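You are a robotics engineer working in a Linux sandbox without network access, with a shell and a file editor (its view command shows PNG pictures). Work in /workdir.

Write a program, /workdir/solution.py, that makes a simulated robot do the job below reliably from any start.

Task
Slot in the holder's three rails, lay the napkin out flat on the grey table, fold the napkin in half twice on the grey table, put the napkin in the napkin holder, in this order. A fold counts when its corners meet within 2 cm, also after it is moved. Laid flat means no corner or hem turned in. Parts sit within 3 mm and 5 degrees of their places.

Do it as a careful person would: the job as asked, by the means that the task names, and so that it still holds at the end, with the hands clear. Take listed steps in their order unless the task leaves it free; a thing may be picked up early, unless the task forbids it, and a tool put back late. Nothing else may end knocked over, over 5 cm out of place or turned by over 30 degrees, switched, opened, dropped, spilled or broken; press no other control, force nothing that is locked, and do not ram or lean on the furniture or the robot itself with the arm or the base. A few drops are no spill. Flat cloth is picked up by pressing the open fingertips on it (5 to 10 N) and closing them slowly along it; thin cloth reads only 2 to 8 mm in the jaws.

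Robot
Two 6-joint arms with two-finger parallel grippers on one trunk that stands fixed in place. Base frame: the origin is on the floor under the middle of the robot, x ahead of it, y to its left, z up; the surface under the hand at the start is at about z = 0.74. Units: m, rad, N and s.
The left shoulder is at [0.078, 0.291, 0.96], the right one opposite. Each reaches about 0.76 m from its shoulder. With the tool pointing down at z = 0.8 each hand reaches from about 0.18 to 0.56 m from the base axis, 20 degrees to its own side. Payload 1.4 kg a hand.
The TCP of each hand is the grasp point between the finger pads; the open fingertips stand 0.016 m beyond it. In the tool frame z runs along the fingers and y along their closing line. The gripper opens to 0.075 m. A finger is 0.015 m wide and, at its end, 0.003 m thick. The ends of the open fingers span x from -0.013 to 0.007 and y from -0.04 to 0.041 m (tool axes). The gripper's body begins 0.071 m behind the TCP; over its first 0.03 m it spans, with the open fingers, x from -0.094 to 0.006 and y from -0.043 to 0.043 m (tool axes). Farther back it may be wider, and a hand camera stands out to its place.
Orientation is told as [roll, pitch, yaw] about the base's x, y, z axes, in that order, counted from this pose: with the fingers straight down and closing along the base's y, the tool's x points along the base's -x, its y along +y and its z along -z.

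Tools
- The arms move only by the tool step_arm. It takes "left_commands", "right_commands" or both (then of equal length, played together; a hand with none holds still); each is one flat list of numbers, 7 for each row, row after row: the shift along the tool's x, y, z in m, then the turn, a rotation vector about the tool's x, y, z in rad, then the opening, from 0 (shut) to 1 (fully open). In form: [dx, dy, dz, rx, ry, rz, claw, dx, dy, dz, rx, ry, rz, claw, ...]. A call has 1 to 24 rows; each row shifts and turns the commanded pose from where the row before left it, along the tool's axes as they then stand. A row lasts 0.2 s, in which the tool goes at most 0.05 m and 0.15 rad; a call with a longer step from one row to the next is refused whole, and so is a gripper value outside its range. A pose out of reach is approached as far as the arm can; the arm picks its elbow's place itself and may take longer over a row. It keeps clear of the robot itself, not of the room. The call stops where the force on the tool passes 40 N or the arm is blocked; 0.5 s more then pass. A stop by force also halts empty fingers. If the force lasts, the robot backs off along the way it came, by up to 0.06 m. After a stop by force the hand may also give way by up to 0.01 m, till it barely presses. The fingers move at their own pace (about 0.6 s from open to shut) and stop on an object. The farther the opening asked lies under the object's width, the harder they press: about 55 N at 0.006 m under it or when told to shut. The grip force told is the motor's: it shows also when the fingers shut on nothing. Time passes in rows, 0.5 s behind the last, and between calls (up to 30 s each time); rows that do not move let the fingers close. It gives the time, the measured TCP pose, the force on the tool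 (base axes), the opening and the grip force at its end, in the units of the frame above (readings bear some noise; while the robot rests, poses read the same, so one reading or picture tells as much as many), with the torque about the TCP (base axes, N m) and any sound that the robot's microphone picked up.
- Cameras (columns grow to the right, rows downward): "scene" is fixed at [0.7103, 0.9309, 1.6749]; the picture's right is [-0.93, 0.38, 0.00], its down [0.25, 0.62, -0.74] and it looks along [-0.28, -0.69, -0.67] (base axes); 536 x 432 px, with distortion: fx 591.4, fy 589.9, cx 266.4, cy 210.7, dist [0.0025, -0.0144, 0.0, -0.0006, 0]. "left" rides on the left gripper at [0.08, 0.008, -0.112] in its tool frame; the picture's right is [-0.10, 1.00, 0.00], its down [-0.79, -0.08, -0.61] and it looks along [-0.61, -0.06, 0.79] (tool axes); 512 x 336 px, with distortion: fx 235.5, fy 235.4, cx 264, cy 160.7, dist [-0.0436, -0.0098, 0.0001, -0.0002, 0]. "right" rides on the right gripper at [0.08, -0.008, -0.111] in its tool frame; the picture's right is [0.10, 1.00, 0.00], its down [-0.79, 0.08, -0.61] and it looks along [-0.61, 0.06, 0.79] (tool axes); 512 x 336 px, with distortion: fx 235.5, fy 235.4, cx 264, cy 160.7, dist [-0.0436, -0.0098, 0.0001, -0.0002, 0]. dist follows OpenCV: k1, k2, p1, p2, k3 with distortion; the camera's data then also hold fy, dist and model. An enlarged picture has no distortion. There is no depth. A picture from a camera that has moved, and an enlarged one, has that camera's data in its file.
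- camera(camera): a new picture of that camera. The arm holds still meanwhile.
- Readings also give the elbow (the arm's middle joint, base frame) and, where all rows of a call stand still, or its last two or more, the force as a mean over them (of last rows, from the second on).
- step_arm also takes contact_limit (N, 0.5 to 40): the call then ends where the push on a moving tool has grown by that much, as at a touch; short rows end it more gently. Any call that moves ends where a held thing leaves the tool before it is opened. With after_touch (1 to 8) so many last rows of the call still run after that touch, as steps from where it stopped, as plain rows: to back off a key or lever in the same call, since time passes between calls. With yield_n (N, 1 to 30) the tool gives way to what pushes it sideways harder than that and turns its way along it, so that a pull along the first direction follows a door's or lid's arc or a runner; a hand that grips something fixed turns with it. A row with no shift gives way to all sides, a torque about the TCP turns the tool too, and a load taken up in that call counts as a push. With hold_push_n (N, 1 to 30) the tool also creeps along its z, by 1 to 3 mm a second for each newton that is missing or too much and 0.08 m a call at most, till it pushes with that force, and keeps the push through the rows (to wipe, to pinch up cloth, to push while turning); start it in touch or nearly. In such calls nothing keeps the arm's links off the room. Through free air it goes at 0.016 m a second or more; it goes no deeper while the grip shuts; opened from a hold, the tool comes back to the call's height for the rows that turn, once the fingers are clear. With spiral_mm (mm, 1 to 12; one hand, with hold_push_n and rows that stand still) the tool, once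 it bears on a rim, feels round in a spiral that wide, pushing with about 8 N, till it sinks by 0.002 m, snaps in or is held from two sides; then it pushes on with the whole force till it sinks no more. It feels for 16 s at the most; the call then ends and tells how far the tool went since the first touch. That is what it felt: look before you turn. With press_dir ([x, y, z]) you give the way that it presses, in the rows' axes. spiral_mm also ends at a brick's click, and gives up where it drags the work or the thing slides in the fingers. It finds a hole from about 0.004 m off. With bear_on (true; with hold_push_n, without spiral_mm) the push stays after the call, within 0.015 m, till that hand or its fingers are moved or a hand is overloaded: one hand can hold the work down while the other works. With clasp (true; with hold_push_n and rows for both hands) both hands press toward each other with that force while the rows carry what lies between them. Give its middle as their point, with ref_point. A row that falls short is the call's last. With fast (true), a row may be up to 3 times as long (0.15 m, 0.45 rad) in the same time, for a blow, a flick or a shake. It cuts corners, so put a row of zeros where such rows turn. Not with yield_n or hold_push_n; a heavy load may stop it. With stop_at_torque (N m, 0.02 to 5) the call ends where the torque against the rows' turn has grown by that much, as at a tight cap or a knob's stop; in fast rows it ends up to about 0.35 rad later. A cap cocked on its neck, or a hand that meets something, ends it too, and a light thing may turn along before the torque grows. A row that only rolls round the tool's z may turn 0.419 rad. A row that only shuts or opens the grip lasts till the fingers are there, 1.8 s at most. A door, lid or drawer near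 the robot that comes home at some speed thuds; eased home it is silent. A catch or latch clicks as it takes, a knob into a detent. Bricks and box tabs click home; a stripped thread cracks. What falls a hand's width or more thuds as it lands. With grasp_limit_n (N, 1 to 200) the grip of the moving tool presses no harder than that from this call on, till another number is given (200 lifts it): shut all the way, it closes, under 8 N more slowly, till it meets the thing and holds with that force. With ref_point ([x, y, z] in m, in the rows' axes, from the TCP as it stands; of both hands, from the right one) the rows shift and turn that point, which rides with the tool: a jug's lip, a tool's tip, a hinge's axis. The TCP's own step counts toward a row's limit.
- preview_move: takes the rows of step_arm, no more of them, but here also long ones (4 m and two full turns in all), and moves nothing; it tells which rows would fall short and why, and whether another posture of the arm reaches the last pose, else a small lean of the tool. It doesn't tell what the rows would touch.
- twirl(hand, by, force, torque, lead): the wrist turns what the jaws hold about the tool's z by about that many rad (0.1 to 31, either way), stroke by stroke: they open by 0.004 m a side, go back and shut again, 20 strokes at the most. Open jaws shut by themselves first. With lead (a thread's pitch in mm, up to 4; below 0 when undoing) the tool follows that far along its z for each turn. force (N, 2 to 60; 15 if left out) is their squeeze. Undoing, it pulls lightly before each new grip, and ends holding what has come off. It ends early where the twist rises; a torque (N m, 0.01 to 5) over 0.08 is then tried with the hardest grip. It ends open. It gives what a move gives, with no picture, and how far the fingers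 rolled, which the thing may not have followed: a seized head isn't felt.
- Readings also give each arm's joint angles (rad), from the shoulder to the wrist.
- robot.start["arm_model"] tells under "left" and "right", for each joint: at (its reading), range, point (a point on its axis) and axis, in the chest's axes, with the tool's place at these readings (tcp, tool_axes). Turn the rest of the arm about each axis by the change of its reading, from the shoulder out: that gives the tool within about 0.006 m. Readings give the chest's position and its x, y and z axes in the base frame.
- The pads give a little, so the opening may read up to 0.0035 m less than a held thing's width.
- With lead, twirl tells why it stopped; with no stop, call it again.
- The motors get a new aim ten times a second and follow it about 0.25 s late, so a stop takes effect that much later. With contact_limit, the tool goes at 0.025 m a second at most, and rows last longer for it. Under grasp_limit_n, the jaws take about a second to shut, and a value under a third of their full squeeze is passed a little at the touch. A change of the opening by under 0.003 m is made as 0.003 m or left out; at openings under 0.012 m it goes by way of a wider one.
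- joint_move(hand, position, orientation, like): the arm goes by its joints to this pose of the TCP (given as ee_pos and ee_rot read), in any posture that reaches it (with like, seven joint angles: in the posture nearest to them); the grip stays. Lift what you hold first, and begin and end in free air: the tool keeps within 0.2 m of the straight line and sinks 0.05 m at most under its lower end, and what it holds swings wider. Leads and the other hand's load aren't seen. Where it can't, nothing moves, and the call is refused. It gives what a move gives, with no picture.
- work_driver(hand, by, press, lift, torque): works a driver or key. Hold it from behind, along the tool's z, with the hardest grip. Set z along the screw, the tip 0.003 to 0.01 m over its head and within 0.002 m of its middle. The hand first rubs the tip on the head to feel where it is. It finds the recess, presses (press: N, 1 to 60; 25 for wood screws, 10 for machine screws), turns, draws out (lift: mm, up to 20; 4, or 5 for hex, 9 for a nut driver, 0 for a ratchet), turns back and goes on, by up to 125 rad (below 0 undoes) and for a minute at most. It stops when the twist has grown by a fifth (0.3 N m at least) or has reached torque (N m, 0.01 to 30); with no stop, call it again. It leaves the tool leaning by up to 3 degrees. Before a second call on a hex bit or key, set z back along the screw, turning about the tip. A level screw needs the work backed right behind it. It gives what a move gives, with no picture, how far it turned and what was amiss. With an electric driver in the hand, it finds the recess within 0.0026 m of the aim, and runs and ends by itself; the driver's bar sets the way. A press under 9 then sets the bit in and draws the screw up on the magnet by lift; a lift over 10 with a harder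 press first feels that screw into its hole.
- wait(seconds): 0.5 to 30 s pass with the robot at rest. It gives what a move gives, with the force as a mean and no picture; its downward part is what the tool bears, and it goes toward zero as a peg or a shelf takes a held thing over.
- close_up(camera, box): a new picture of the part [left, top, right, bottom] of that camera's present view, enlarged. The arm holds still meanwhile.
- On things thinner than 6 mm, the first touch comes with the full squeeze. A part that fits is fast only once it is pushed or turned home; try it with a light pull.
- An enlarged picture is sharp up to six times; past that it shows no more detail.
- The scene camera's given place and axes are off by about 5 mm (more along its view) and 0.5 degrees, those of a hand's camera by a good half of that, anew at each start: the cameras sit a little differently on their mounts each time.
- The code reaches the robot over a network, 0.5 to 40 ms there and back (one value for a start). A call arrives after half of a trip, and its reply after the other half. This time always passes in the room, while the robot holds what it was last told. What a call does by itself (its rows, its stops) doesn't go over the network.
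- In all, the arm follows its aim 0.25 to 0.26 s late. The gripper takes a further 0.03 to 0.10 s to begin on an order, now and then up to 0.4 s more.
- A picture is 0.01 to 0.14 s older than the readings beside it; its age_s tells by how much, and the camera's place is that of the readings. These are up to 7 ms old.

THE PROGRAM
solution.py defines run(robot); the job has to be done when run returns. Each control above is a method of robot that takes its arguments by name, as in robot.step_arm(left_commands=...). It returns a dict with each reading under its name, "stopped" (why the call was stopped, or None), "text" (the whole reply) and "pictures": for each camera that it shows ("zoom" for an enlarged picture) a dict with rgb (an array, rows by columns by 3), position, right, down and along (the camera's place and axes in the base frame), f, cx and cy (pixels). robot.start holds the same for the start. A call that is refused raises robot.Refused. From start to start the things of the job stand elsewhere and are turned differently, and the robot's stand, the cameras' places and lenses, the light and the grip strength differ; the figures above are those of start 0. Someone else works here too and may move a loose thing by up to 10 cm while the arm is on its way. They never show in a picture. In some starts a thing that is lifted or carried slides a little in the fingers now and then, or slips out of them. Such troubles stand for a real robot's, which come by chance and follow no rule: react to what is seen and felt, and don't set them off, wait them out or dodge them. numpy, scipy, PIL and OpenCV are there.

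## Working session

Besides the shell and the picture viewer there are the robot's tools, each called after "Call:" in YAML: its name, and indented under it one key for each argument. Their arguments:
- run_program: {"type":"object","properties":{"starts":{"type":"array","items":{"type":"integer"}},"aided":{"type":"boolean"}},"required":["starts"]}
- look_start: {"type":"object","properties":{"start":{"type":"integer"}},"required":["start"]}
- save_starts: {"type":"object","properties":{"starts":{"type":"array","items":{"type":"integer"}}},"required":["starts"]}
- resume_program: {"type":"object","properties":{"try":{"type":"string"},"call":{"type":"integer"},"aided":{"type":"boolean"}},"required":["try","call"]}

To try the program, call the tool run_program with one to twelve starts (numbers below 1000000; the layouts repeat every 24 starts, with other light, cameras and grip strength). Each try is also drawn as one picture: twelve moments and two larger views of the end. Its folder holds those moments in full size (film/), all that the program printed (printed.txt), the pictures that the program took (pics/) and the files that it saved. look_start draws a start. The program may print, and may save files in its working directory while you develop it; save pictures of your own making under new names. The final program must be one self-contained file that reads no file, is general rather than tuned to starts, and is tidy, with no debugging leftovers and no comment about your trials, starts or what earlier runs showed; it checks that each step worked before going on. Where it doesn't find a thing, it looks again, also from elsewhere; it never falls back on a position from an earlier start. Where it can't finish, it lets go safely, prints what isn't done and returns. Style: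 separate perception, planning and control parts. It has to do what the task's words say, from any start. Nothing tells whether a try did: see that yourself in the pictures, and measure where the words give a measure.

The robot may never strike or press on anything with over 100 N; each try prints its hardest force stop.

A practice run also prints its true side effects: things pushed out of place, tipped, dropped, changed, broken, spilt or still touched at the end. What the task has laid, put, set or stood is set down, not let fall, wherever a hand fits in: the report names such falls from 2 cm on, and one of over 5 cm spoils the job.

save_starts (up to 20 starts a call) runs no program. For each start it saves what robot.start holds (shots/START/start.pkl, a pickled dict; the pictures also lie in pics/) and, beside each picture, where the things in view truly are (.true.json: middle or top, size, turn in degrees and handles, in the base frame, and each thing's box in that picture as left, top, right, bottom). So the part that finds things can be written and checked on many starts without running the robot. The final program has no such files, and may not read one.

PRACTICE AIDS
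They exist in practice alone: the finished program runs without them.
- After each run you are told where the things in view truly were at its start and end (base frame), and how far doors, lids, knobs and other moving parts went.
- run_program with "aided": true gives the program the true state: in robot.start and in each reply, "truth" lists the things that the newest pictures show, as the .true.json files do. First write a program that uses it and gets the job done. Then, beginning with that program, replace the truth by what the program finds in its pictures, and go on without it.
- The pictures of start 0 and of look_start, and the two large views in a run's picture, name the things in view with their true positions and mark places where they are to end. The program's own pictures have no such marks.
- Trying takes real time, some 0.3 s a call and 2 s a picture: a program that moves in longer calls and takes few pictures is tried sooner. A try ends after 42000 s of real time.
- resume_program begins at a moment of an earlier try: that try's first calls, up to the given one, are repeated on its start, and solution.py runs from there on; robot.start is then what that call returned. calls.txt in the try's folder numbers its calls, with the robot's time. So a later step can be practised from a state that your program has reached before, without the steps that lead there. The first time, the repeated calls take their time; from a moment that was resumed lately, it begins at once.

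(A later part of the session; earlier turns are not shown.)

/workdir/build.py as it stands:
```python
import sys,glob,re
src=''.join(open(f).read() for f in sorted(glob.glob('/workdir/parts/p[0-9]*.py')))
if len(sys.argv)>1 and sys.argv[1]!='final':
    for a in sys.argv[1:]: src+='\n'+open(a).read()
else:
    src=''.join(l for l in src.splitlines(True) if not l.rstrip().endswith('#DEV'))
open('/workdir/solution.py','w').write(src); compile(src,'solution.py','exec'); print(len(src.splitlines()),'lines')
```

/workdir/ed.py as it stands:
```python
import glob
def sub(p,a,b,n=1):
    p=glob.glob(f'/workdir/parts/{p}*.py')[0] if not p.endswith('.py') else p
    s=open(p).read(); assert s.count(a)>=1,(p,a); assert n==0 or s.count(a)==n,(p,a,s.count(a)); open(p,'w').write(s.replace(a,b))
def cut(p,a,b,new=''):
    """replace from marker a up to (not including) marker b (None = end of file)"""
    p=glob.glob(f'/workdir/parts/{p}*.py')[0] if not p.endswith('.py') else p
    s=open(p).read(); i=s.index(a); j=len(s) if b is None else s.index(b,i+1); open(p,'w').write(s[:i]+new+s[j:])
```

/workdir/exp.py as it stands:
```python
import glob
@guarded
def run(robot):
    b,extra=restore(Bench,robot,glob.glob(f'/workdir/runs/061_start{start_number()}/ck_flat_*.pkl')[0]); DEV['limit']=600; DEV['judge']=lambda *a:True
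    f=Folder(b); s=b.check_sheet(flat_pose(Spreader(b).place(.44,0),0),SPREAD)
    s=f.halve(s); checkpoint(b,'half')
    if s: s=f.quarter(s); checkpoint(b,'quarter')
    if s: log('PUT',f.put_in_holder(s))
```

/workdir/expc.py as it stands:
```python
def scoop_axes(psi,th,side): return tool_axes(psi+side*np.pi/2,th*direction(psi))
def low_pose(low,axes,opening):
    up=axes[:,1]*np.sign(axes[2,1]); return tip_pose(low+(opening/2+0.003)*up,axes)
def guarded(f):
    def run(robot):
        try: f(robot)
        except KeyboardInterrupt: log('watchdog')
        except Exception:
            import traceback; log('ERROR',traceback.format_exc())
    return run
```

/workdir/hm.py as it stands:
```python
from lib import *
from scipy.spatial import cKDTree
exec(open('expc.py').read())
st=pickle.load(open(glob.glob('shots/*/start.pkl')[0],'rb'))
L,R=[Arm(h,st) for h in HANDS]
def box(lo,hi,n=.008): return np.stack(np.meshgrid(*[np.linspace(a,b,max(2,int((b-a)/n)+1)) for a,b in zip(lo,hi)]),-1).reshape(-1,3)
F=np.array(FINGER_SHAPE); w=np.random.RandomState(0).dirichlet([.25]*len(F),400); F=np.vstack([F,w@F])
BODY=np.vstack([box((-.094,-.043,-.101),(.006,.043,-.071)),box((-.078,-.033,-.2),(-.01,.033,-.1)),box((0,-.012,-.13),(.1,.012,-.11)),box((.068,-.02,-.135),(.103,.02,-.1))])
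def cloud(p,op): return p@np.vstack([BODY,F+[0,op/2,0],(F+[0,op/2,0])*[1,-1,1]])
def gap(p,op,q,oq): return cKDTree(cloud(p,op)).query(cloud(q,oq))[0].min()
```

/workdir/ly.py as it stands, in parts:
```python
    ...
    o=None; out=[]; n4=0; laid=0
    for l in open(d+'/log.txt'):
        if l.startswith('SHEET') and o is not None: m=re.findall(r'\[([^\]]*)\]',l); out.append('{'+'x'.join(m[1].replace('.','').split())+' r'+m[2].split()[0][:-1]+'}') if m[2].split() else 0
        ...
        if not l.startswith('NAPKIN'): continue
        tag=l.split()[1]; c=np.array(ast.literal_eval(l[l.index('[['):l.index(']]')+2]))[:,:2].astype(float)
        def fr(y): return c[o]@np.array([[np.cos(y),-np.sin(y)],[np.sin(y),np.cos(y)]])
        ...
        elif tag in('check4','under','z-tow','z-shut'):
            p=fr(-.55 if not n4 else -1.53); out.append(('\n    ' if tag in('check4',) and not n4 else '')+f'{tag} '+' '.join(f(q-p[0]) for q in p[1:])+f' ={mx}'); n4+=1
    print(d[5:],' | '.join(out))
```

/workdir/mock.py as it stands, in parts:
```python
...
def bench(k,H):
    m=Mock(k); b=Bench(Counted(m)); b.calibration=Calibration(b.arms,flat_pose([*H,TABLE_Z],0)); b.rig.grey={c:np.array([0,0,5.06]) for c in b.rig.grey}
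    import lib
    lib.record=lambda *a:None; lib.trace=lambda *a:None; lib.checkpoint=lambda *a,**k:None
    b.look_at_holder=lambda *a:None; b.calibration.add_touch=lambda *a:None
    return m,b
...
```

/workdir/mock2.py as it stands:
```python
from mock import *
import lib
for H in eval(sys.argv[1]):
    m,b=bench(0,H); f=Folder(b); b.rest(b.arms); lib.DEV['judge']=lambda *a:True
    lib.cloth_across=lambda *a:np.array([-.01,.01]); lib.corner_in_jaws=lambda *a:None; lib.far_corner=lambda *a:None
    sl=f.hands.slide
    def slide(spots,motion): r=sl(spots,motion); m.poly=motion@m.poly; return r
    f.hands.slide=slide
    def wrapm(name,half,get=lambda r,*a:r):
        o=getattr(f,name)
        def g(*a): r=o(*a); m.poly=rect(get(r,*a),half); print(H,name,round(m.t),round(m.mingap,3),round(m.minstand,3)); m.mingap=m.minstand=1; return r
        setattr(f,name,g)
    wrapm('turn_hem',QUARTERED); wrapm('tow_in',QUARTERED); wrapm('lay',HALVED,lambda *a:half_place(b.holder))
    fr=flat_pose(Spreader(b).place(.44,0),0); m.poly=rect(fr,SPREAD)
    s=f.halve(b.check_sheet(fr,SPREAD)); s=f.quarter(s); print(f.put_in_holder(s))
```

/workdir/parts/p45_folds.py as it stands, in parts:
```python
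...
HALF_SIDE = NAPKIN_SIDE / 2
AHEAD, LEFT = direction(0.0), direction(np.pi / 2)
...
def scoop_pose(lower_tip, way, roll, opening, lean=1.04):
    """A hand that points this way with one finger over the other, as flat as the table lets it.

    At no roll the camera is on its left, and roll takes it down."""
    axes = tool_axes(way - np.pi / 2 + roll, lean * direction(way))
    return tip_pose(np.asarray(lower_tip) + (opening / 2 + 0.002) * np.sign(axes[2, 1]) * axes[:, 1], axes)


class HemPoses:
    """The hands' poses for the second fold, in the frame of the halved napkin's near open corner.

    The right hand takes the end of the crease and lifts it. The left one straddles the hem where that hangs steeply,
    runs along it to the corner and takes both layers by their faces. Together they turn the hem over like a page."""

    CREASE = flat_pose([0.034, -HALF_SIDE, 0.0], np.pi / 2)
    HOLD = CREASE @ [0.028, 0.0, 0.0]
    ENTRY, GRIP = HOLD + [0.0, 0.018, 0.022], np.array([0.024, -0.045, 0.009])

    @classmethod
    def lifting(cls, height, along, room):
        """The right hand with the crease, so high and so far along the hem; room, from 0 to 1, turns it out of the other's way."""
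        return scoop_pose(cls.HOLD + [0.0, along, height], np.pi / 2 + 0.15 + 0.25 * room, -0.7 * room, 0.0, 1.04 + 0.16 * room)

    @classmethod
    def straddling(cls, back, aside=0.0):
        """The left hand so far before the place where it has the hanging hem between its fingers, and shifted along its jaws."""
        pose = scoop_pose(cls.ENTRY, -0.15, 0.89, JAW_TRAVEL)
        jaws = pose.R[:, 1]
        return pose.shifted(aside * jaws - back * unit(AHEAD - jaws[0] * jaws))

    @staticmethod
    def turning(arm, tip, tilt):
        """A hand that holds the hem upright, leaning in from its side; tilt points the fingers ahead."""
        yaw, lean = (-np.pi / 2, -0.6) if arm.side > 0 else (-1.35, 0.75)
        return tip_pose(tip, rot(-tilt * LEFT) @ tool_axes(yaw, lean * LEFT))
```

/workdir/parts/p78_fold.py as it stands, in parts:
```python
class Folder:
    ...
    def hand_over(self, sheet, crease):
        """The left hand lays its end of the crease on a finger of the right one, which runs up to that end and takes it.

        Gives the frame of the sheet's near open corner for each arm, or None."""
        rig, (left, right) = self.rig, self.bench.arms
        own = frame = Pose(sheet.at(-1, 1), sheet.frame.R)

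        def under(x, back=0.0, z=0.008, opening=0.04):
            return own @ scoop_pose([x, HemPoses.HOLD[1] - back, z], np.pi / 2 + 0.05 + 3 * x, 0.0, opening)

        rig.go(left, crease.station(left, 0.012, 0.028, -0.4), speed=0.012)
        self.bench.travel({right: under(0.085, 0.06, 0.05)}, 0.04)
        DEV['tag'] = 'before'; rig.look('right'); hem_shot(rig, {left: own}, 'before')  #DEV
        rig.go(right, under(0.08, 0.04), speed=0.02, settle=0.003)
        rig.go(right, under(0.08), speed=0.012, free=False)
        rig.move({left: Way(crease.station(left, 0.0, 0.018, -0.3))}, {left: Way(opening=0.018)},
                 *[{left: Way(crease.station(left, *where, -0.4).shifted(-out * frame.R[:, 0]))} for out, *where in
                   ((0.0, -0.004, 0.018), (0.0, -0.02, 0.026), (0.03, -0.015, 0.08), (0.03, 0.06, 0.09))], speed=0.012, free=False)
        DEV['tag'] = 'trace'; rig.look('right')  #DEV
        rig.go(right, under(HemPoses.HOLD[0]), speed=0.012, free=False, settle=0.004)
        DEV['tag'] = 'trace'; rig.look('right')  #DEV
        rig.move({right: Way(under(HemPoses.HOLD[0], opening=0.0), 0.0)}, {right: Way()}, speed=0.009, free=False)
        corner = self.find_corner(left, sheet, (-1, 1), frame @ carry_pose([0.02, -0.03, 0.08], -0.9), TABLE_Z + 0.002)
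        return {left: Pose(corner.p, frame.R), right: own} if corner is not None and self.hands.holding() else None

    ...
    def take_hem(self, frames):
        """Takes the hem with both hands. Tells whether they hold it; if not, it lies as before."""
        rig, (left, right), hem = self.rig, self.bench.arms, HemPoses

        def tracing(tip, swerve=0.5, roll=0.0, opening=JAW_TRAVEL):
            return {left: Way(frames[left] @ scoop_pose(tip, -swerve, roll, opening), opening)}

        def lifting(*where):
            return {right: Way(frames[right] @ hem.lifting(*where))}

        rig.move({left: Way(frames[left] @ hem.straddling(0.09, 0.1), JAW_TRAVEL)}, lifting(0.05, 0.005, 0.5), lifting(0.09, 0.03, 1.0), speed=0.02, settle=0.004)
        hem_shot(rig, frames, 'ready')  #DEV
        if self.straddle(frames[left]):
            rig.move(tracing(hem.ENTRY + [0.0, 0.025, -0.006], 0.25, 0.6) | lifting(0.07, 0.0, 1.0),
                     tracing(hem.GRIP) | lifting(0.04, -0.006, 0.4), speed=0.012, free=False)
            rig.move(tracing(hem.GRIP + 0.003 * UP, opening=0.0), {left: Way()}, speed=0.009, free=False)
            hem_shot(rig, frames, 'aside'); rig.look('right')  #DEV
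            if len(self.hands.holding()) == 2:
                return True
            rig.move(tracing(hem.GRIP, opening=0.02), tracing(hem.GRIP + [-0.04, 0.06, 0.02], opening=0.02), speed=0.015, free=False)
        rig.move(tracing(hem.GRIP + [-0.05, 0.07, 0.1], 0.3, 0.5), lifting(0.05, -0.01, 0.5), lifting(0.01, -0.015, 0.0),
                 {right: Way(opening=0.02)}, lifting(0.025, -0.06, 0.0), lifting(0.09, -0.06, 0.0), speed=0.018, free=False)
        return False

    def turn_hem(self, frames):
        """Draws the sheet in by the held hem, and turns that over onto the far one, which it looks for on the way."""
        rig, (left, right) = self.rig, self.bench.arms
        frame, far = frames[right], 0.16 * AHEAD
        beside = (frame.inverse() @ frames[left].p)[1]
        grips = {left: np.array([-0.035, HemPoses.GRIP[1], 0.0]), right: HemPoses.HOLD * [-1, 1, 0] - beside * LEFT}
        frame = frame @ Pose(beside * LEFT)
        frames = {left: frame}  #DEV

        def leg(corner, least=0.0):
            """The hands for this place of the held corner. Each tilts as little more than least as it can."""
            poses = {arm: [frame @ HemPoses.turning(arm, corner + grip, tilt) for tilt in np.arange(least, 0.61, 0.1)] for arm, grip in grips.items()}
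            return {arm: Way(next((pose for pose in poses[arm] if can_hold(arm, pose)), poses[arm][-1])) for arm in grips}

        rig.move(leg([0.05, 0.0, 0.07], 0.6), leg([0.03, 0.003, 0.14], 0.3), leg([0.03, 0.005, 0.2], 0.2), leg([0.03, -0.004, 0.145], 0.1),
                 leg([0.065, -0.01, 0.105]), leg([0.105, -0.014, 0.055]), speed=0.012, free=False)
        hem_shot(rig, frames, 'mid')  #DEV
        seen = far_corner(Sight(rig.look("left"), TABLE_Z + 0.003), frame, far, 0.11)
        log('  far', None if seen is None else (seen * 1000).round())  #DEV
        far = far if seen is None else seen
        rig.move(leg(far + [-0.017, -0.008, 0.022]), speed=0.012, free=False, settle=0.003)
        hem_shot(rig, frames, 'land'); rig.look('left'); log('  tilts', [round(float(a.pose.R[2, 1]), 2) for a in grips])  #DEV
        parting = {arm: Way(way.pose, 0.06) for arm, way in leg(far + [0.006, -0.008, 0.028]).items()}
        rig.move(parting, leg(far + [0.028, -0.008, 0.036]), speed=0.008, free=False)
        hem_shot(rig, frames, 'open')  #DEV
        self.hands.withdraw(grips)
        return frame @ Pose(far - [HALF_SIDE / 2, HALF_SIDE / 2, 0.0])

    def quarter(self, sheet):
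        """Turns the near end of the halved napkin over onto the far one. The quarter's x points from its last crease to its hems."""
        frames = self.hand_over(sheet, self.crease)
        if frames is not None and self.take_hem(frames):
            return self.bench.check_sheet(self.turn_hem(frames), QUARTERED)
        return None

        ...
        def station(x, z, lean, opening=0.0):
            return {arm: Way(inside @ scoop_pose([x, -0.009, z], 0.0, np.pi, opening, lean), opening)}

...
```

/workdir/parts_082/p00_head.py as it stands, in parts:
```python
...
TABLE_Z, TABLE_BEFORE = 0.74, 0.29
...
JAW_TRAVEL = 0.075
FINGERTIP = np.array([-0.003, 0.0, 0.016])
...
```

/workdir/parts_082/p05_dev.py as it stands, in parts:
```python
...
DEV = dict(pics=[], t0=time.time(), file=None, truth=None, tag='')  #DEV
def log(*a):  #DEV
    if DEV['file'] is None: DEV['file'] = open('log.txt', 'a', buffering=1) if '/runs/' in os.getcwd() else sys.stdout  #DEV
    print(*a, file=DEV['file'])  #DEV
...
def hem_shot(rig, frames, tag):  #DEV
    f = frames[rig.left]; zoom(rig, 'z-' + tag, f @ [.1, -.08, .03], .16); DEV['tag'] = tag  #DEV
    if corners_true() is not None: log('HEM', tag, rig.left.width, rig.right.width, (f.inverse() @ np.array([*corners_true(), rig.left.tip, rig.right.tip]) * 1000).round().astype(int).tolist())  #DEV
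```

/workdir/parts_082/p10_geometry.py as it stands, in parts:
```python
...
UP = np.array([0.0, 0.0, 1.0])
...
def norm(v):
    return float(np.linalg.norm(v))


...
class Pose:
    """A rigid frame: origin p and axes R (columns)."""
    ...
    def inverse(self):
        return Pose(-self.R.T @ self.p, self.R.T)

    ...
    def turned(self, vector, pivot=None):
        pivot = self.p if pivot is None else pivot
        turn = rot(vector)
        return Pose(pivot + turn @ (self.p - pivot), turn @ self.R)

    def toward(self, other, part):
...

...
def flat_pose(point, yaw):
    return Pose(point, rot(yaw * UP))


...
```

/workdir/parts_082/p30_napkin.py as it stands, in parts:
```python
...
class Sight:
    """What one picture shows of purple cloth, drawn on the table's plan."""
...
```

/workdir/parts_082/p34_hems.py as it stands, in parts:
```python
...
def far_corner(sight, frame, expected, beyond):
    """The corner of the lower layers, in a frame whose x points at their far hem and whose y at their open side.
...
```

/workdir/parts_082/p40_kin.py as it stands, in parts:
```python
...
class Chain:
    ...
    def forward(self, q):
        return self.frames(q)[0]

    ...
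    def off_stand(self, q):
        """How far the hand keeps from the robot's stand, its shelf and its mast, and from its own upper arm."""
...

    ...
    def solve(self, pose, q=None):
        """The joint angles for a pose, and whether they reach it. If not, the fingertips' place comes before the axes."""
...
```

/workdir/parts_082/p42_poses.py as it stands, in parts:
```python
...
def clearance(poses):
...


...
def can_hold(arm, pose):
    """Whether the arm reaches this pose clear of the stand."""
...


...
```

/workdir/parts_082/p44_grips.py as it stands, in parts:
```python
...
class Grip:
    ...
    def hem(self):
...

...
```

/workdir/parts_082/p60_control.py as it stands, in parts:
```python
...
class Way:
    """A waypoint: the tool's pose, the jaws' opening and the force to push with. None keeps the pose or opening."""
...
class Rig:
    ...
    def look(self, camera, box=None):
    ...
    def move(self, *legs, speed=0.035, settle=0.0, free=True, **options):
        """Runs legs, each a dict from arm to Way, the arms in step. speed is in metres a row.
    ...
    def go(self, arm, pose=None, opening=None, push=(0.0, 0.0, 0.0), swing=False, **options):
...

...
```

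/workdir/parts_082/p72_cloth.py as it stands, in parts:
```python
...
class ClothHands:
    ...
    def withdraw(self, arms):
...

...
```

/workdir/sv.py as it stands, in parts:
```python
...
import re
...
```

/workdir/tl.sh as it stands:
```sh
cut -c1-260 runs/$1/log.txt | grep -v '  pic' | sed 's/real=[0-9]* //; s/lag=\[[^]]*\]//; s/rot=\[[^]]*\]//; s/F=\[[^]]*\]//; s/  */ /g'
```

View /workdir/view/a.png

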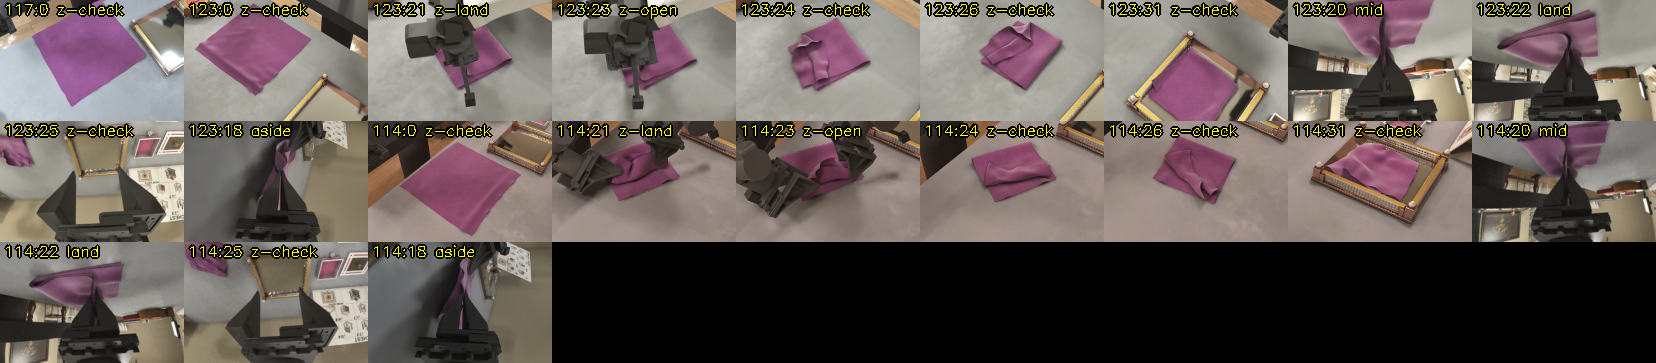

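```bash
cd /workdir; sh tl.sh 088_start117 | grep -v '^ t=\|pressed' | tail -n 8 | cut -c1-200; for r in runs/06[1-9]* runs/07[0-2]*; do grep -h 'GAPS[24]' $r/log.txt | awk -v r=$r '{printf "%s %s %s %s %s %s %s %s| ", $1,$4,$5,$6,$7,$8,$9,$10} END{if(NR)print r}'; done | cut -c1-400
```

```text
NAPKIN z-pinched open 0.89 top 0.771 [[544, 12, 741], [564, -322, 741], [271, -341, 741], [254, -2, 741]] sides [290. 335. 294. 339.]
NAPKIN z-laid open 0.5 top 0.768 [[388, -13, 741], [675, -183, 742], [678, -187, 741], [389, -14, 741]] sides [ 1. 334. 5. 337.]
 widths [0.0022, 0.0018]
CHECKPOINT half call 453
NAPKIN z-before open 0.49 top 0.77 [[393, -4, 741], [669, -186, 742], [672, -191, 741], [394, -5, 741]] sides [ 1. 331. 6. 334.]
HEM before 0.0022 0.0408 [[-8, 19, 1], [322, 8, 2], [327, 5, 1], [-7, 19, 1], [20, -130, 18], [83, -185, 68]]
 corner left (-1, 1) 136 [-3.2 20.3 0. ] -0.025
CHECKPOINT quarter call 469
```

```bash
cd /workdir && python sv.py '08[89]*,090*' left,right before,trace,land 4 0.75 - 0:8
```

```text
11
```

View /workdir/view/a.png

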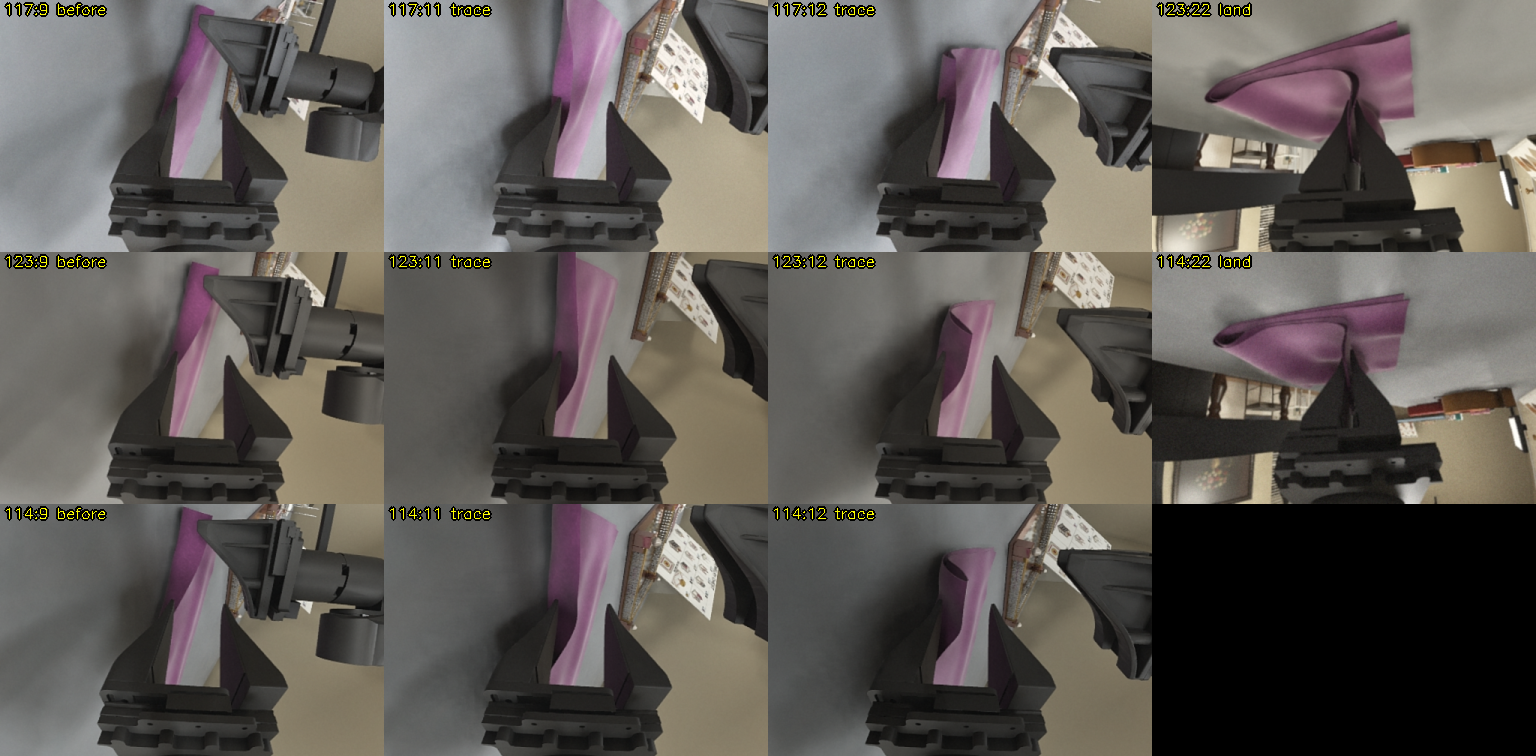

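```bash
cd /workdir && cp -r parts parts_090
cat > t64.py <<'E'
from hm import *
def flatp(arm,tip): return scoop_pose(tip,-.5,0,0) if arm.side>0 else scoop_pose(tip,np.pi/2+.15,0,0)
def hp(arm,tip,pitch,fr):
    p=flatp(arm,tip); return fr@p.turned(pitch*LEFT,p@FINGERTIP)
for yaw in (-.2,0,.2):
 for y in (.04,-.06):
  for xb in (.35,.38):
    fr=flat_pose([xb,y-max(yaw,0)*.165,TABLE_Z],yaw); out=[]
    for x,z,pitch in ((-.07,.325,.3),(-.07,.325,.5),(-.07,.325,.7),(.07,.27,.7),(.2,.15,.3),(.2,.15,.7),(.17,.135,.6),(.07,.055,.2),(.01,.012,0),(.05,.012,0)):
        P={a:hp(a,[x,yy,z],pitch,fr) for a,yy in ((L,-.045),(R,-.137))}
        out.append(f"{int(can_hold(L,P[L]))}{int(can_hold(R,P[R]))} {clearance(P)*1000:3.0f} {gap(P[L],0,P[R],0)*1000:3.0f}")
    print(yaw,y,xb,' | '.join(out))
E
python t64.py
```

```text
-0.2 0.04 0.35 11  74  84 | 11  74  84 | 11  74  84 | 10  75  84 | 10  74  84 | 10  75  84 | 10  75  84 | 11  74  84 | 01  74  84 | 11  74  84
-0.2 0.04 0.38 11  74  84 | 11  74  84 | 11  74  84 | 10  75  84 | 10  75  84 | 00  77  84 | 10  75  84 | 11  74  84 | 01  74  84 | 11  74  84
-0.2 -0.06 0.35 10  74  84 | 10  74  84 | 10  75  84 | 10  75  84 | 10  74  84 | 00  76  84 | 10  75  84 | 11  74  84 | 01  74  84 | 11  74  84
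-0.2 -0.06 0.38 10  74  84 | 10  75  84 | 10  75  84 | 00  76  84 | 10  74  84 | 00  77  84 | 00  75  84 | 11  74  84 | 11  74  84 | 11  74  84
0 0.04 0.35 10  74  84 | 10  75  84 | 10  75  84 | 10  75  84 | 10  75  84 | 10  76  84 | 10  76  84 | 11  74  84 | 01  74  84 | 11  74  84
0 0.04 0.38 10  75  84 | 10  75  84 | 10  75  84 | 10  75  84 | 10  75  84 | 10  76  84 | 10  75  84 | 11  74  84 | 01  74  84 | 11  74  84
0 -0.06 0.35 10  73  84 | 10  73  84 | 10  74  84 | 10  75  84 | 10  75  84 | 00  76  84 | 10  74  84 | 11  74  84 | 01  74  84 | 11  74  84
0 -0.06 0.38 10  73  84 | 10  74  84 | 10  74  84 | 00  75  84 | 10  74  84 | 00  79  84 | 00  75  84 | 10  74  84 | 11  74  84 | 11  74  84
0.2 0.04 0.35 10  74  84 | 10  74  84 | 10  74  84 | 10  75  84 | 10  74  84 | 10  76  84 | 10  75  84 | 10  74  84 | 01  74  84 | 11  74  84
0.2 0.04 0.38 10  74  84 | 10  74  84 | 10  74  84 | 10  75  84 | 10  74  84 | 10  77  84 | 10  75  84 | 10  74  84 | 11  74  84 | 11  74  84
0.2 -0.06 0.35 10  69  84 | 10  70  84 | 00  71  84 | 00  74  84 | 10  73  84 | 00  77  84 | 10  74  84 | 10  73  84 | 11  74  84 | 10  74  84
0.2 -0.06 0.38 10  70  84 | 00  71  84 | 00  73  84 | 00  75  84 | 10  73  84 | 00  77  84 | 00  76  84 | 10  73  84 | 10  74  84 | 10  74  84
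```

```bash
cd /workdir && cat parts/p40*.py | sed -n 1,90p; cat > t64.py <<'E'
from hm import *
def flatp(arm,tip): return scoop_pose(tip,-.5,0,0) if arm.side>0 else scoop_pose(tip,np.pi/2+.15,0,0)
def hp(arm,tip,pitch,fr):
    p=flatp(arm,tip); return fr@p.turned(pitch*LEFT,p@FINGERTIP)
def err(a,p):
    q=a.chain.solve(p)[0]; g=a.chain.forward(q); return f"{norm(g@FINGERTIP-p@FINGERTIP)*1000:.0f}/{g.gap(p)[1]:.1f}"+('S' if a.chain.off_stand(q)<.018 else '')
for yaw in (-.55,-.3,0):
 for y in (.04,-.06):
  for xb in (.37,):
    fr=flat_pose([xb,y-max(yaw,0)*.165,TABLE_Z],yaw); out=[]
    for x,z,pitch in ((-.07,.325,.6),(0,.325,.6),(.07,.27,.6),(.2,.15,.3),(.2,.15,.7),(.07,.055,.2),(.03,.012,0)):
        P={a:hp(a,[x,yy,z],pitch,fr) for a,yy in ((L,-.045),(R,-.137))}
        out.append(f"{err(L,P[L])} {err(R,P[R])}")
    print(yaw,y,xb,' | '.join(out))
print(R.chain.solve(hp(R,[.2,-.137,.15],.7,fr))[0])
E
python t64.py
```

```text
# =============================================================================
# Planning: what the arms can reach
# =============================================================================

def balls_apart(one, two):
    """The gap between two sets of balls, each with rows of x, y, z and radius."""
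    return float((np.linalg.norm(one[:, None, :3] - two[None, :, :3], axis=-1) - one[:, None, 3] - two[None, :, 3]).min())


def off_box(balls, frame, half):
    """How far balls keep from a box, given by the pose of its middle and its half sizes."""
    return float((np.linalg.norm(np.maximum(np.abs(frame.inverse() @ balls[:, :3]) - half, 0), axis=1) - balls[:, 3]).min())


class Chain:
    """One arm's kinematics, from the robot's arm model. Works on the six joints that move."""

    MOVING = [0, 1, 3, 4, 5, 6]
    MARGIN = np.array([0.05, 0.06, 0.05, 0.05, 0.05, 0.08])
    LEAST_BEND = 0.25
    HAND = np.array([[-0.044, 0, -0.125, 0.036], [0.085, 0, -0.122, 0.018], [0.03, 0, -0.122, 0.018],
                     [-0.003, 0, -0.005, 0.022], [-0.012, 0, -0.045, 0.032]]
                    + [[x, y, -0.085, 0.024] for x in (-0.074, -0.016) for y in (-0.026, 0.026)])

    def __init__(self, model, chest):
        self.zero = np.array(model["at"])[self.MOVING]
        self.points = chest @ np.array(model["point"])[self.MOVING]
        self.axes = np.array([unit(a) for a in np.array(model["axis"])[self.MOVING]]) @ chest.R.T
        self.tool = chest @ Pose(model["tcp"], Rotation.from_matrix(np.array(model["tool_axes"]).T).as_matrix())
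        self.low, self.high = (np.array(model["range"])[self.MOVING].T + [self.MARGIN, -self.MARGIN])
        upper, fore = unit(self.points[2] - self.points[1]), unit(self.points[3] - self.points[2])
        self.low[2] = self.zero[2] - np.arccos(upper @ fore) + self.LEAST_BEND
        self.base = self.points[0]

    def frames(self, q):
        """The tool's pose, and each joint's axis and a point on it."""
        R, p, axes, points = np.eye(3), np.zeros(3), [], []
        for axis, point, angle in zip(self.axes, self.points, q - self.zero):
            axes.append(R @ axis)
            points.append(R @ point + p)
            R = R @ rot(axis * angle)
            p = points[-1] - R @ point
        return Pose(p, R) @ self.tool, np.array(axes), np.array(points)

    def forward(self, q):
        return self.frames(q)[0]

    def jacobian(self, q, point=(0.0, 0.0, 0.0)):
        """The tool's pose, and how the joints shift this point of it and turn it."""
        tool, axes, points = self.frames(q)
        return tool, np.vstack([np.cross(axes, tool @ point - points).T, axes.T])

    def body(self, q):
        """Balls that cover the arm, from the shoulder to the fingers and the camera: rows of x, y, z and radius."""
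        tool, axes, joints = self.frames(q)
        links = np.vstack([np.linspace(joints[1], joints[2], 6), np.linspace(joints[2], joints[3], 7)[1:],
                           joints[4] + 0.015 * axes[4], joints[5]])
        return np.vstack([np.c_[links, np.full(len(links), 0.038)], np.c_[tool @ self.HAND[:, :3], self.HAND[:, 3]]])

    def off_stand(self, q):
        """How far the hand keeps from the robot's stand, its shelf and its mast, and from its own upper arm."""
        balls = self.body(q)
        return min(off_box(balls[9:], Pose([0.0, 0.0, STAND_Z]), (STAND_FRONT, 1.0, STAND_HALF)),
                   off_box(balls[9:], Pose(), (0.035, 0.035, 2.0)), balls_apart(balls[:5], balls[14:]) - 0.008)

    def offset_by(self, offsets):
        """This chain for joints that truly stand so much beyond their readings."""
        other = copy.copy(self)
        other.zero = self.zero - offsets
        return other

    def solve(self, pose, q=None):
        """The joint angles for a pose, and whether they reach it. If not, the fingertips' place comes before the axes."""
        watch()  #DEV
        tip = pose @ FINGERTIP
        if q is None:
            side, out = self.axes[0, 2], heading(pose @ [-0.044, 0, -0.166] - self.base)
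            roll = wrap(heading(pose.R[:, 1]) - np.pi / 2 - out)
            q = np.array([side * out, 0.5, 1.6, 0.8, np.pi / 2, -side * roll])
        q = np.clip(q, self.low, self.high)
        aim = pose.R
        for count in range(34):
            tool, slopes = self.jacobian(q, FINGERTIP)
            aim = tool.R if count == 28 else aim
            error = np.r_[tip - tool @ FINGERTIP, rotvec(aim @ tool.R.T)]
            if norm(error) < 1e-4:
                break
            weights = np.r_[[1.0] * 3, [0.1 if count < 4 else 0.03] * 3]
-0.55 0.04 0.37 0/0.0 0/0.0 | 0/0.0 0/0.0 | 0/0.0 0/0.0 | 0/0.0 0/0.0 | 0/0.1 0/0.0 | 0/0.0 0/0.0 | 0/0.0 0/0.0
-0.55 -0.06 0.37 0/0.0 0/0.0 | 0/0.0 0/0.0 | 0/0.0 0/0.0 | 0/0.0 0/0.0 | 0/0.3 0/0.1 | 0/0.0 0/0.0 | 0/0.0 0/0.0
-0.3 0.04 0.37 0/0.0 0/0.0 | 0/0.0 0/0.0 | 0/0.0 0/0.0 | 0/0.0 0/0.0 | 0/0.0 0/0.1 | 0/0.0 0/0.0 | 0/0.0 0/0.0
-0.3 -0.06 0.37 0/0.0 0/0.2 | 0/0.0 0/0.2 | 0/0.0 0/0.2 | 0/0.0 0/0.1 | 0/0.3 0/0.3 | 0/0.0 0/0.0 | 0/0.0 0/0.0
0 0.04 0.37 0/0.0 0/0.2 | 0/0.0 0/0.2 | 0/0.0 0/0.3 | 0/0.0 0/0.3 | 0/0.0 0/0.4 | 0/0.0 0/0.0 | 0/0.0 0/0.0
0 -0.06 0.37 0/0.0 0/0.5 | 0/0.0 0/0.5 | 0/0.0 0/0.5 | 0/0.0 0/0.4 | 0/0.2 0/0.6 | 0/0.0 0/0.0 | 0/0.0 0/0.0
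[-0.1599  1.4248  0.49    1.3968  0.2173  0.7125]
```

```bash
cd /workdir && cat > e.py <<'E'
from ed import *
sub('p45',"np.array([0.024, -0.045, 0.009])","np.array([0.012, -0.045, 0.009])")
cut('p45',"    @staticmethod\n    def turning",None,'''    @staticmethod
    def carrying(arm, tip, pitch=0.0, opening=0.0):
        """A hand that holds the hem from its side, with its lower fingertip at tip; pitch points the cloth down."""
        return scoop_pose(tip, -0.5 if arm.side > 0 else np.pi / 2 + 0.15, 0.0, opening).turned(pitch * LEFT, np.asarray(tip))
''')
sub('p78',"rig.go(left, crease.station(left, 0.012, 0.028, -0.4), speed=0.012)","rig.go(left, crease.station(left, 0.002, 0.035, -0.4), speed=0.012, settle=0.004)")
sub('p78',"crease.station(left, 0.0, 0.018, -0.3)","crease.station(left, 0.0, 0.028, -0.3)")
sub('p78',"((0.0, -0.004, 0.018), (0.0, -0.02, 0.026),","((0.0, -0.004, 0.028), (0.0, -0.018, 0.034),")
sub('p78',"""            rig.move(tracing(hem.GRIP + 0.003 * UP, opening=0.0)""","""            hem_shot(rig, frames, 'at'); rig.look('left')  #DEV
            rig.move(tracing(hem.GRIP + 0.003 * UP, opening=0.0)""")
sub('p78',"hem_shot(rig, frames, 'aside'); rig.look('right')","hem_shot(rig, frames, 'aside'); rig.look('left')")
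cut('p78','    def turn_hem(','    def quarter(','''    def turn_hem(self, frames):
        """Lifts the sheet by the held hem, lays its free half down, and brings the held half back over that."""
        rig, (left, right) = self.rig, self.bench.arms
        begin = frames[right] @ Pose((frames[right].inverse() @ frames[left].p)[1] * LEFT)
        frame = flat_pose(begin.p - 0.02 * AHEAD, -0.3)
        sides = {arm: (begin.inverse() @ arm.goal @ FINGERTIP)[1] for arm in (left, right)}
        frames = {left: frame}  #DEV

        def leg(x, z, pitch=0.0, opening=0.0, apart=0.0, part=1.0):
            return {arm: Way(begin.toward(frame, part) @ HemPoses.carrying(arm, [x, y + apart * arm.side, z], pitch, opening), opening)
                    for arm, y in sides.items()}

        rig.move(leg(0.03, 0.1, 0.4, part=0.0), leg(0.0, 0.22, 0.7, part=0.4), leg(-0.06, 0.325, 0.7), speed=0.02, free=False)
        hem_shot(rig, frames, 'top')  #DEV
        rig.move(leg(0.07, 0.27, 0.7), leg(0.17, 0.19, 0.6), leg(0.2, 0.15, 0.5), speed=0.015, free=False)
        hem_shot(rig, frames, 'out')  #DEV
        rig.move(leg(0.165, 0.125, 0.5), leg(0.12, 0.095, 0.35), leg(0.085, 0.055, 0.1), speed=0.012, free=False)
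        hem_shot(rig, frames, 'mid')  #DEV
        seen = far_corner(Sight(rig.look("left"), TABLE_Z + 0.002), frame @ Pose(np.zeros(3), np.diag([-1.0, 1, 1])), np.zeros(3), -0.05)
        log('  far', None if seen is None else (seen * 1000).round())  #DEV
        frame = frame if seen is None else frame @ Pose(seen * [-1, 1, 1])
        rig.move(leg(0.033, 0.012), speed=0.012, free=False, settle=0.003)
        hem_shot(rig, frames, 'land'); rig.look('left')  #DEV
        rig.move(leg(0.033, 0.011, opening=JAW_TRAVEL), speed=0.009, free=False)
        hem_shot(rig, frames, 'open'); rig.look('left')  #DEV
        rig.move(leg(0.025, 0.01, opening=0.04, apart=0.06), speed=0.012, free=False)
        self.hands.withdraw(sides)
        return frame @ flat_pose([HALF_SIDE / 2, -HALF_SIDE / 2, 0.0], -np.pi)

''')
E
python e.py; python build.py expc.py exp.py; python mock2.py '[(.49,.105),(.54,.305)]' | grep '^(\|Error\|UNREA\|SLIDE'; sed -i "s/p=fr(-.55 if not n4 else -1.53)/p=fr(np.pi-.3 if not n4 else qy)*[1,-1]/; s/        tag=l.split()\[1\];/        nx=[x for x in LL[i:i+4] if x.startswith('SHEET')]; qy=float(nx[0].split(']')[1].split()[0]) if nx else -1.53\n        tag=l.split()[1];/; s/    for l in open(d+'\/log.txt'):/    LL=open(d+'\/log.txt').readlines()\n    for i,l in enumerate(LL):/" ly.py
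```

```text
2677 lines
(0.49, 0.105) lay 58 0.068 0.047
(0.49, 0.105) turn_hem 112 0.003 0.031
SLIDE ('right', array([ 0.428, -0.158,  0.74 ]), array([ 0.475, -0.245,  0.74 ]), 1.2)
SLIDE ('right', array([ 0.484, -0.241,  0.74 ]), array([ 0.475, -0.245,  0.74 ]), 0.74)
(0.49, 0.105) tow_in 182 -0.009 0.07
(0.54, 0.305) lay 56 0.053 0.037
(0.54, 0.305) turn_hem 112 0.004 0.024
SLIDE ('right', array([ 0.428, -0.074,  0.74 ]), array([ 0.525, -0.045,  0.74 ]), 1.2)
SLIDE ('right', array([ 0.533, -0.042,  0.74 ]), array([ 0.525, -0.045,  0.74 ]), 0.74)
(0.54, 0.305) tow_in 183 -0.005 0.07
```

Call:
resume_program:
  try: "061_start114"
  call: 238
  aided: true

```text
start 114: the program ran to its end; ended at 519 s after 118 calls; force stops 0; side effects: none; picture: runs/091_start114/film.png
truly, at the start (base frame, m): rhinestone rail middle [0.264, 0.147, 0.752], turned 85.0 degrees; rhinestone rail middle [0.327, 0.24, 0.752], turned 79.0 degrees; rhinestone rail middle [0.381, 0.214, 0.752], turned -87.0 degrees; napkin middle [0.458, -0.144, 0.755], its own corners [[0.508, -0.11, 0.741], [0.546, -0.179, 0.751], [0.445, -0.303, 0.741], [0.383, -0.041, 0.741]], 37% lying open; grey table top [0.595, -0.07, 0.74], turned -90.0 degrees; napkin holder top [0.54, 0.205, 0.748], turned -90.0 degrees; napkin holder middle [0.54, 0.205, 0.766], turned -90.0 degrees; little drawer middle [0.344, 0.455, 0.755], turned -90.0 degrees; little drawer middle [0.499, 0.415, 0.755], turned -90.0 degrees; little drawer middle [0.344, 0.58, 0.755], turned -90.0 degrees; chest top middle [0.505, 0.558, 0.755], turned -90.0 degrees
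truly, at the end (base frame, m): rhinestone rail middle [0.539, 0.091, 0.76], turned -180.0 degrees; rhinestone rail middle [0.538, 0.321, 0.76], turned -180.0 degrees; rhinestone rail middle [0.654, 0.206, 0.76], turned -90.0 degrees; napkin middle [0.537, 0.198, 0.753], its own corners [[0.459, 0.098, 0.771], [0.48, 0.14, 0.75], [0.479, 0.138, 0.749], [0.454, 0.101, 0.756]], 29% lying open; grey table top [0.595, -0.07, 0.74], turned -90.0 degrees; napkin holder top [0.54, 0.206, 0.748], turned -90.0 degrees; little drawer middle [0.344, 0.455, 0.755], turned -90.0 degrees; little drawer middle [0.344, 0.58, 0.755], turned -90.0 degrees; little drawer middle [0.499, 0.415, 0.755], turned -90.0 degrees; red tape gun middle [0.449, -0.576, 0.769], turned 10.0 degrees; chest top middle [0.505, 0.558, 0.755], turned -90.0 degrees; napkin holder middle [0.54, 0.206, 0.766], turned -90.0 degrees; brown carton left bottom flap middle [0.358, -0.765, 0.748], turned to 0.0 degrees (shut 90.0, open 0.0); chest base middle [0.495, 0.73, 0.812], turned -90.0 degrees; brown carton left wall middle [0.445, -0.765, 0.748], turned to 2.0 degrees (shut 90.0, open 0.0); brown carton front bottom flap middle [0.354, -0.79, 0.742], turned to 0.0 degrees (shut 90.0, open 0.0)
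truly, parts that move: brown carton left bottom flap turns from 90 (shut) to 0 (open) degrees: 0 at the start, 0 to 0 on the way, 0 at the end; brown carton left wall turns from 90 (shut) to 0 (open) degrees: 2 at the start, 2 to 2 on the way, 2 at the end; brown carton front bottom flap turns from 90 (shut) to 0 (open) degrees: 0 at the start, 0 to 0 on the way, 0 at the end
```

```bash
cd /workdir; python ly.py '091*'; for r in runs/091*; do grep 'HEM\|hem across\|UNREACH\|TEXT' $r/log.txt | cut -c1-200; done; python sv.py '091*' scene,left at,aside,z-top,z-out,z-mid,mid,z-land,land,open,z-check 5 0.6 - 1:
```

```text
091_start114 
  pinch L295 R295 | laid F4,-3 N5,2 | before F3,-4 N5,1 | ready F4,-5 N6,4 | mid F4,6 N4,1 | far None | 
    check4 -5,5 56,49 63,44 =78 | {192x173 r22} | check4 -5,5 55,49 62,46 =78 | {200x179 r17} | check4 -5,5 55,49 62,45 =78 | {205x178 r19} | under -4,5 54,52 62,49 =79 | scooped 0.003 | z-tow -3,3 34,47 51,46 =69 | check4 2,1 38,27 42,22 =46 | {181x169 r16}
HEM before 0.002 0.0406 [[-11, -5, 1], [327, 1, 1], [330, -3, 1], [-6, -4, 4], [18, -143, 37], [82, -186, 70]]
HEM ready 0.0729 0.002 [[-28, -5, 20], [307, 8, 1], [311, 4, 1], [-22, -1, 22], [13, 13, 122], [47, -96, 92]]
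  hem across [0.012 0.024]
  hem across [-0.021  0.007]
HEM at 0.0729 0.002 [[-23, -24, 28], [304, 10, 1], [307, 6, 1], [-18, -24, 30], [28, -54, 38], [42, -135, 44]]
HEM aside 0.002 0.002 [[-22, -28, 34], [304, 10, 1], [307, 6, 1], [-18, -29, 34], [13, -47, 13], [42, -135, 43]]
HEM top 0.002 0.002 [[-74, -31, 364], [-35, -37, 33], [-13, -33, 34], [-70, -30, 360], [-58, -47, 327], [-60, -132, 329]]
HEM out 0.002 0.002 [[180, -30, 188], [71, -53, 1], [76, -48, 1], [184, -30, 185], [201, -45, 153], [200, -134, 155]]
HEM mid 0.002 0.002 [[52, -27, 77], [63, -56, 1], [68, -52, 1], [56, -27, 77], [84, -45, 53], [82, -133, 57]]
HEM land 0.002 0.002 [[1, -27, 33], [58, -57, 1], [63, -52, 1], [5, -26, 33], [35, -45, 12], [31, -133, 13]]
HEM open 0.0726 0.0749 [[2, -31, 37], [58, -57, 1], [63, -52, 1], [9, -21, 38], [54, -58, 47], [29, -115, 46]]
13
```

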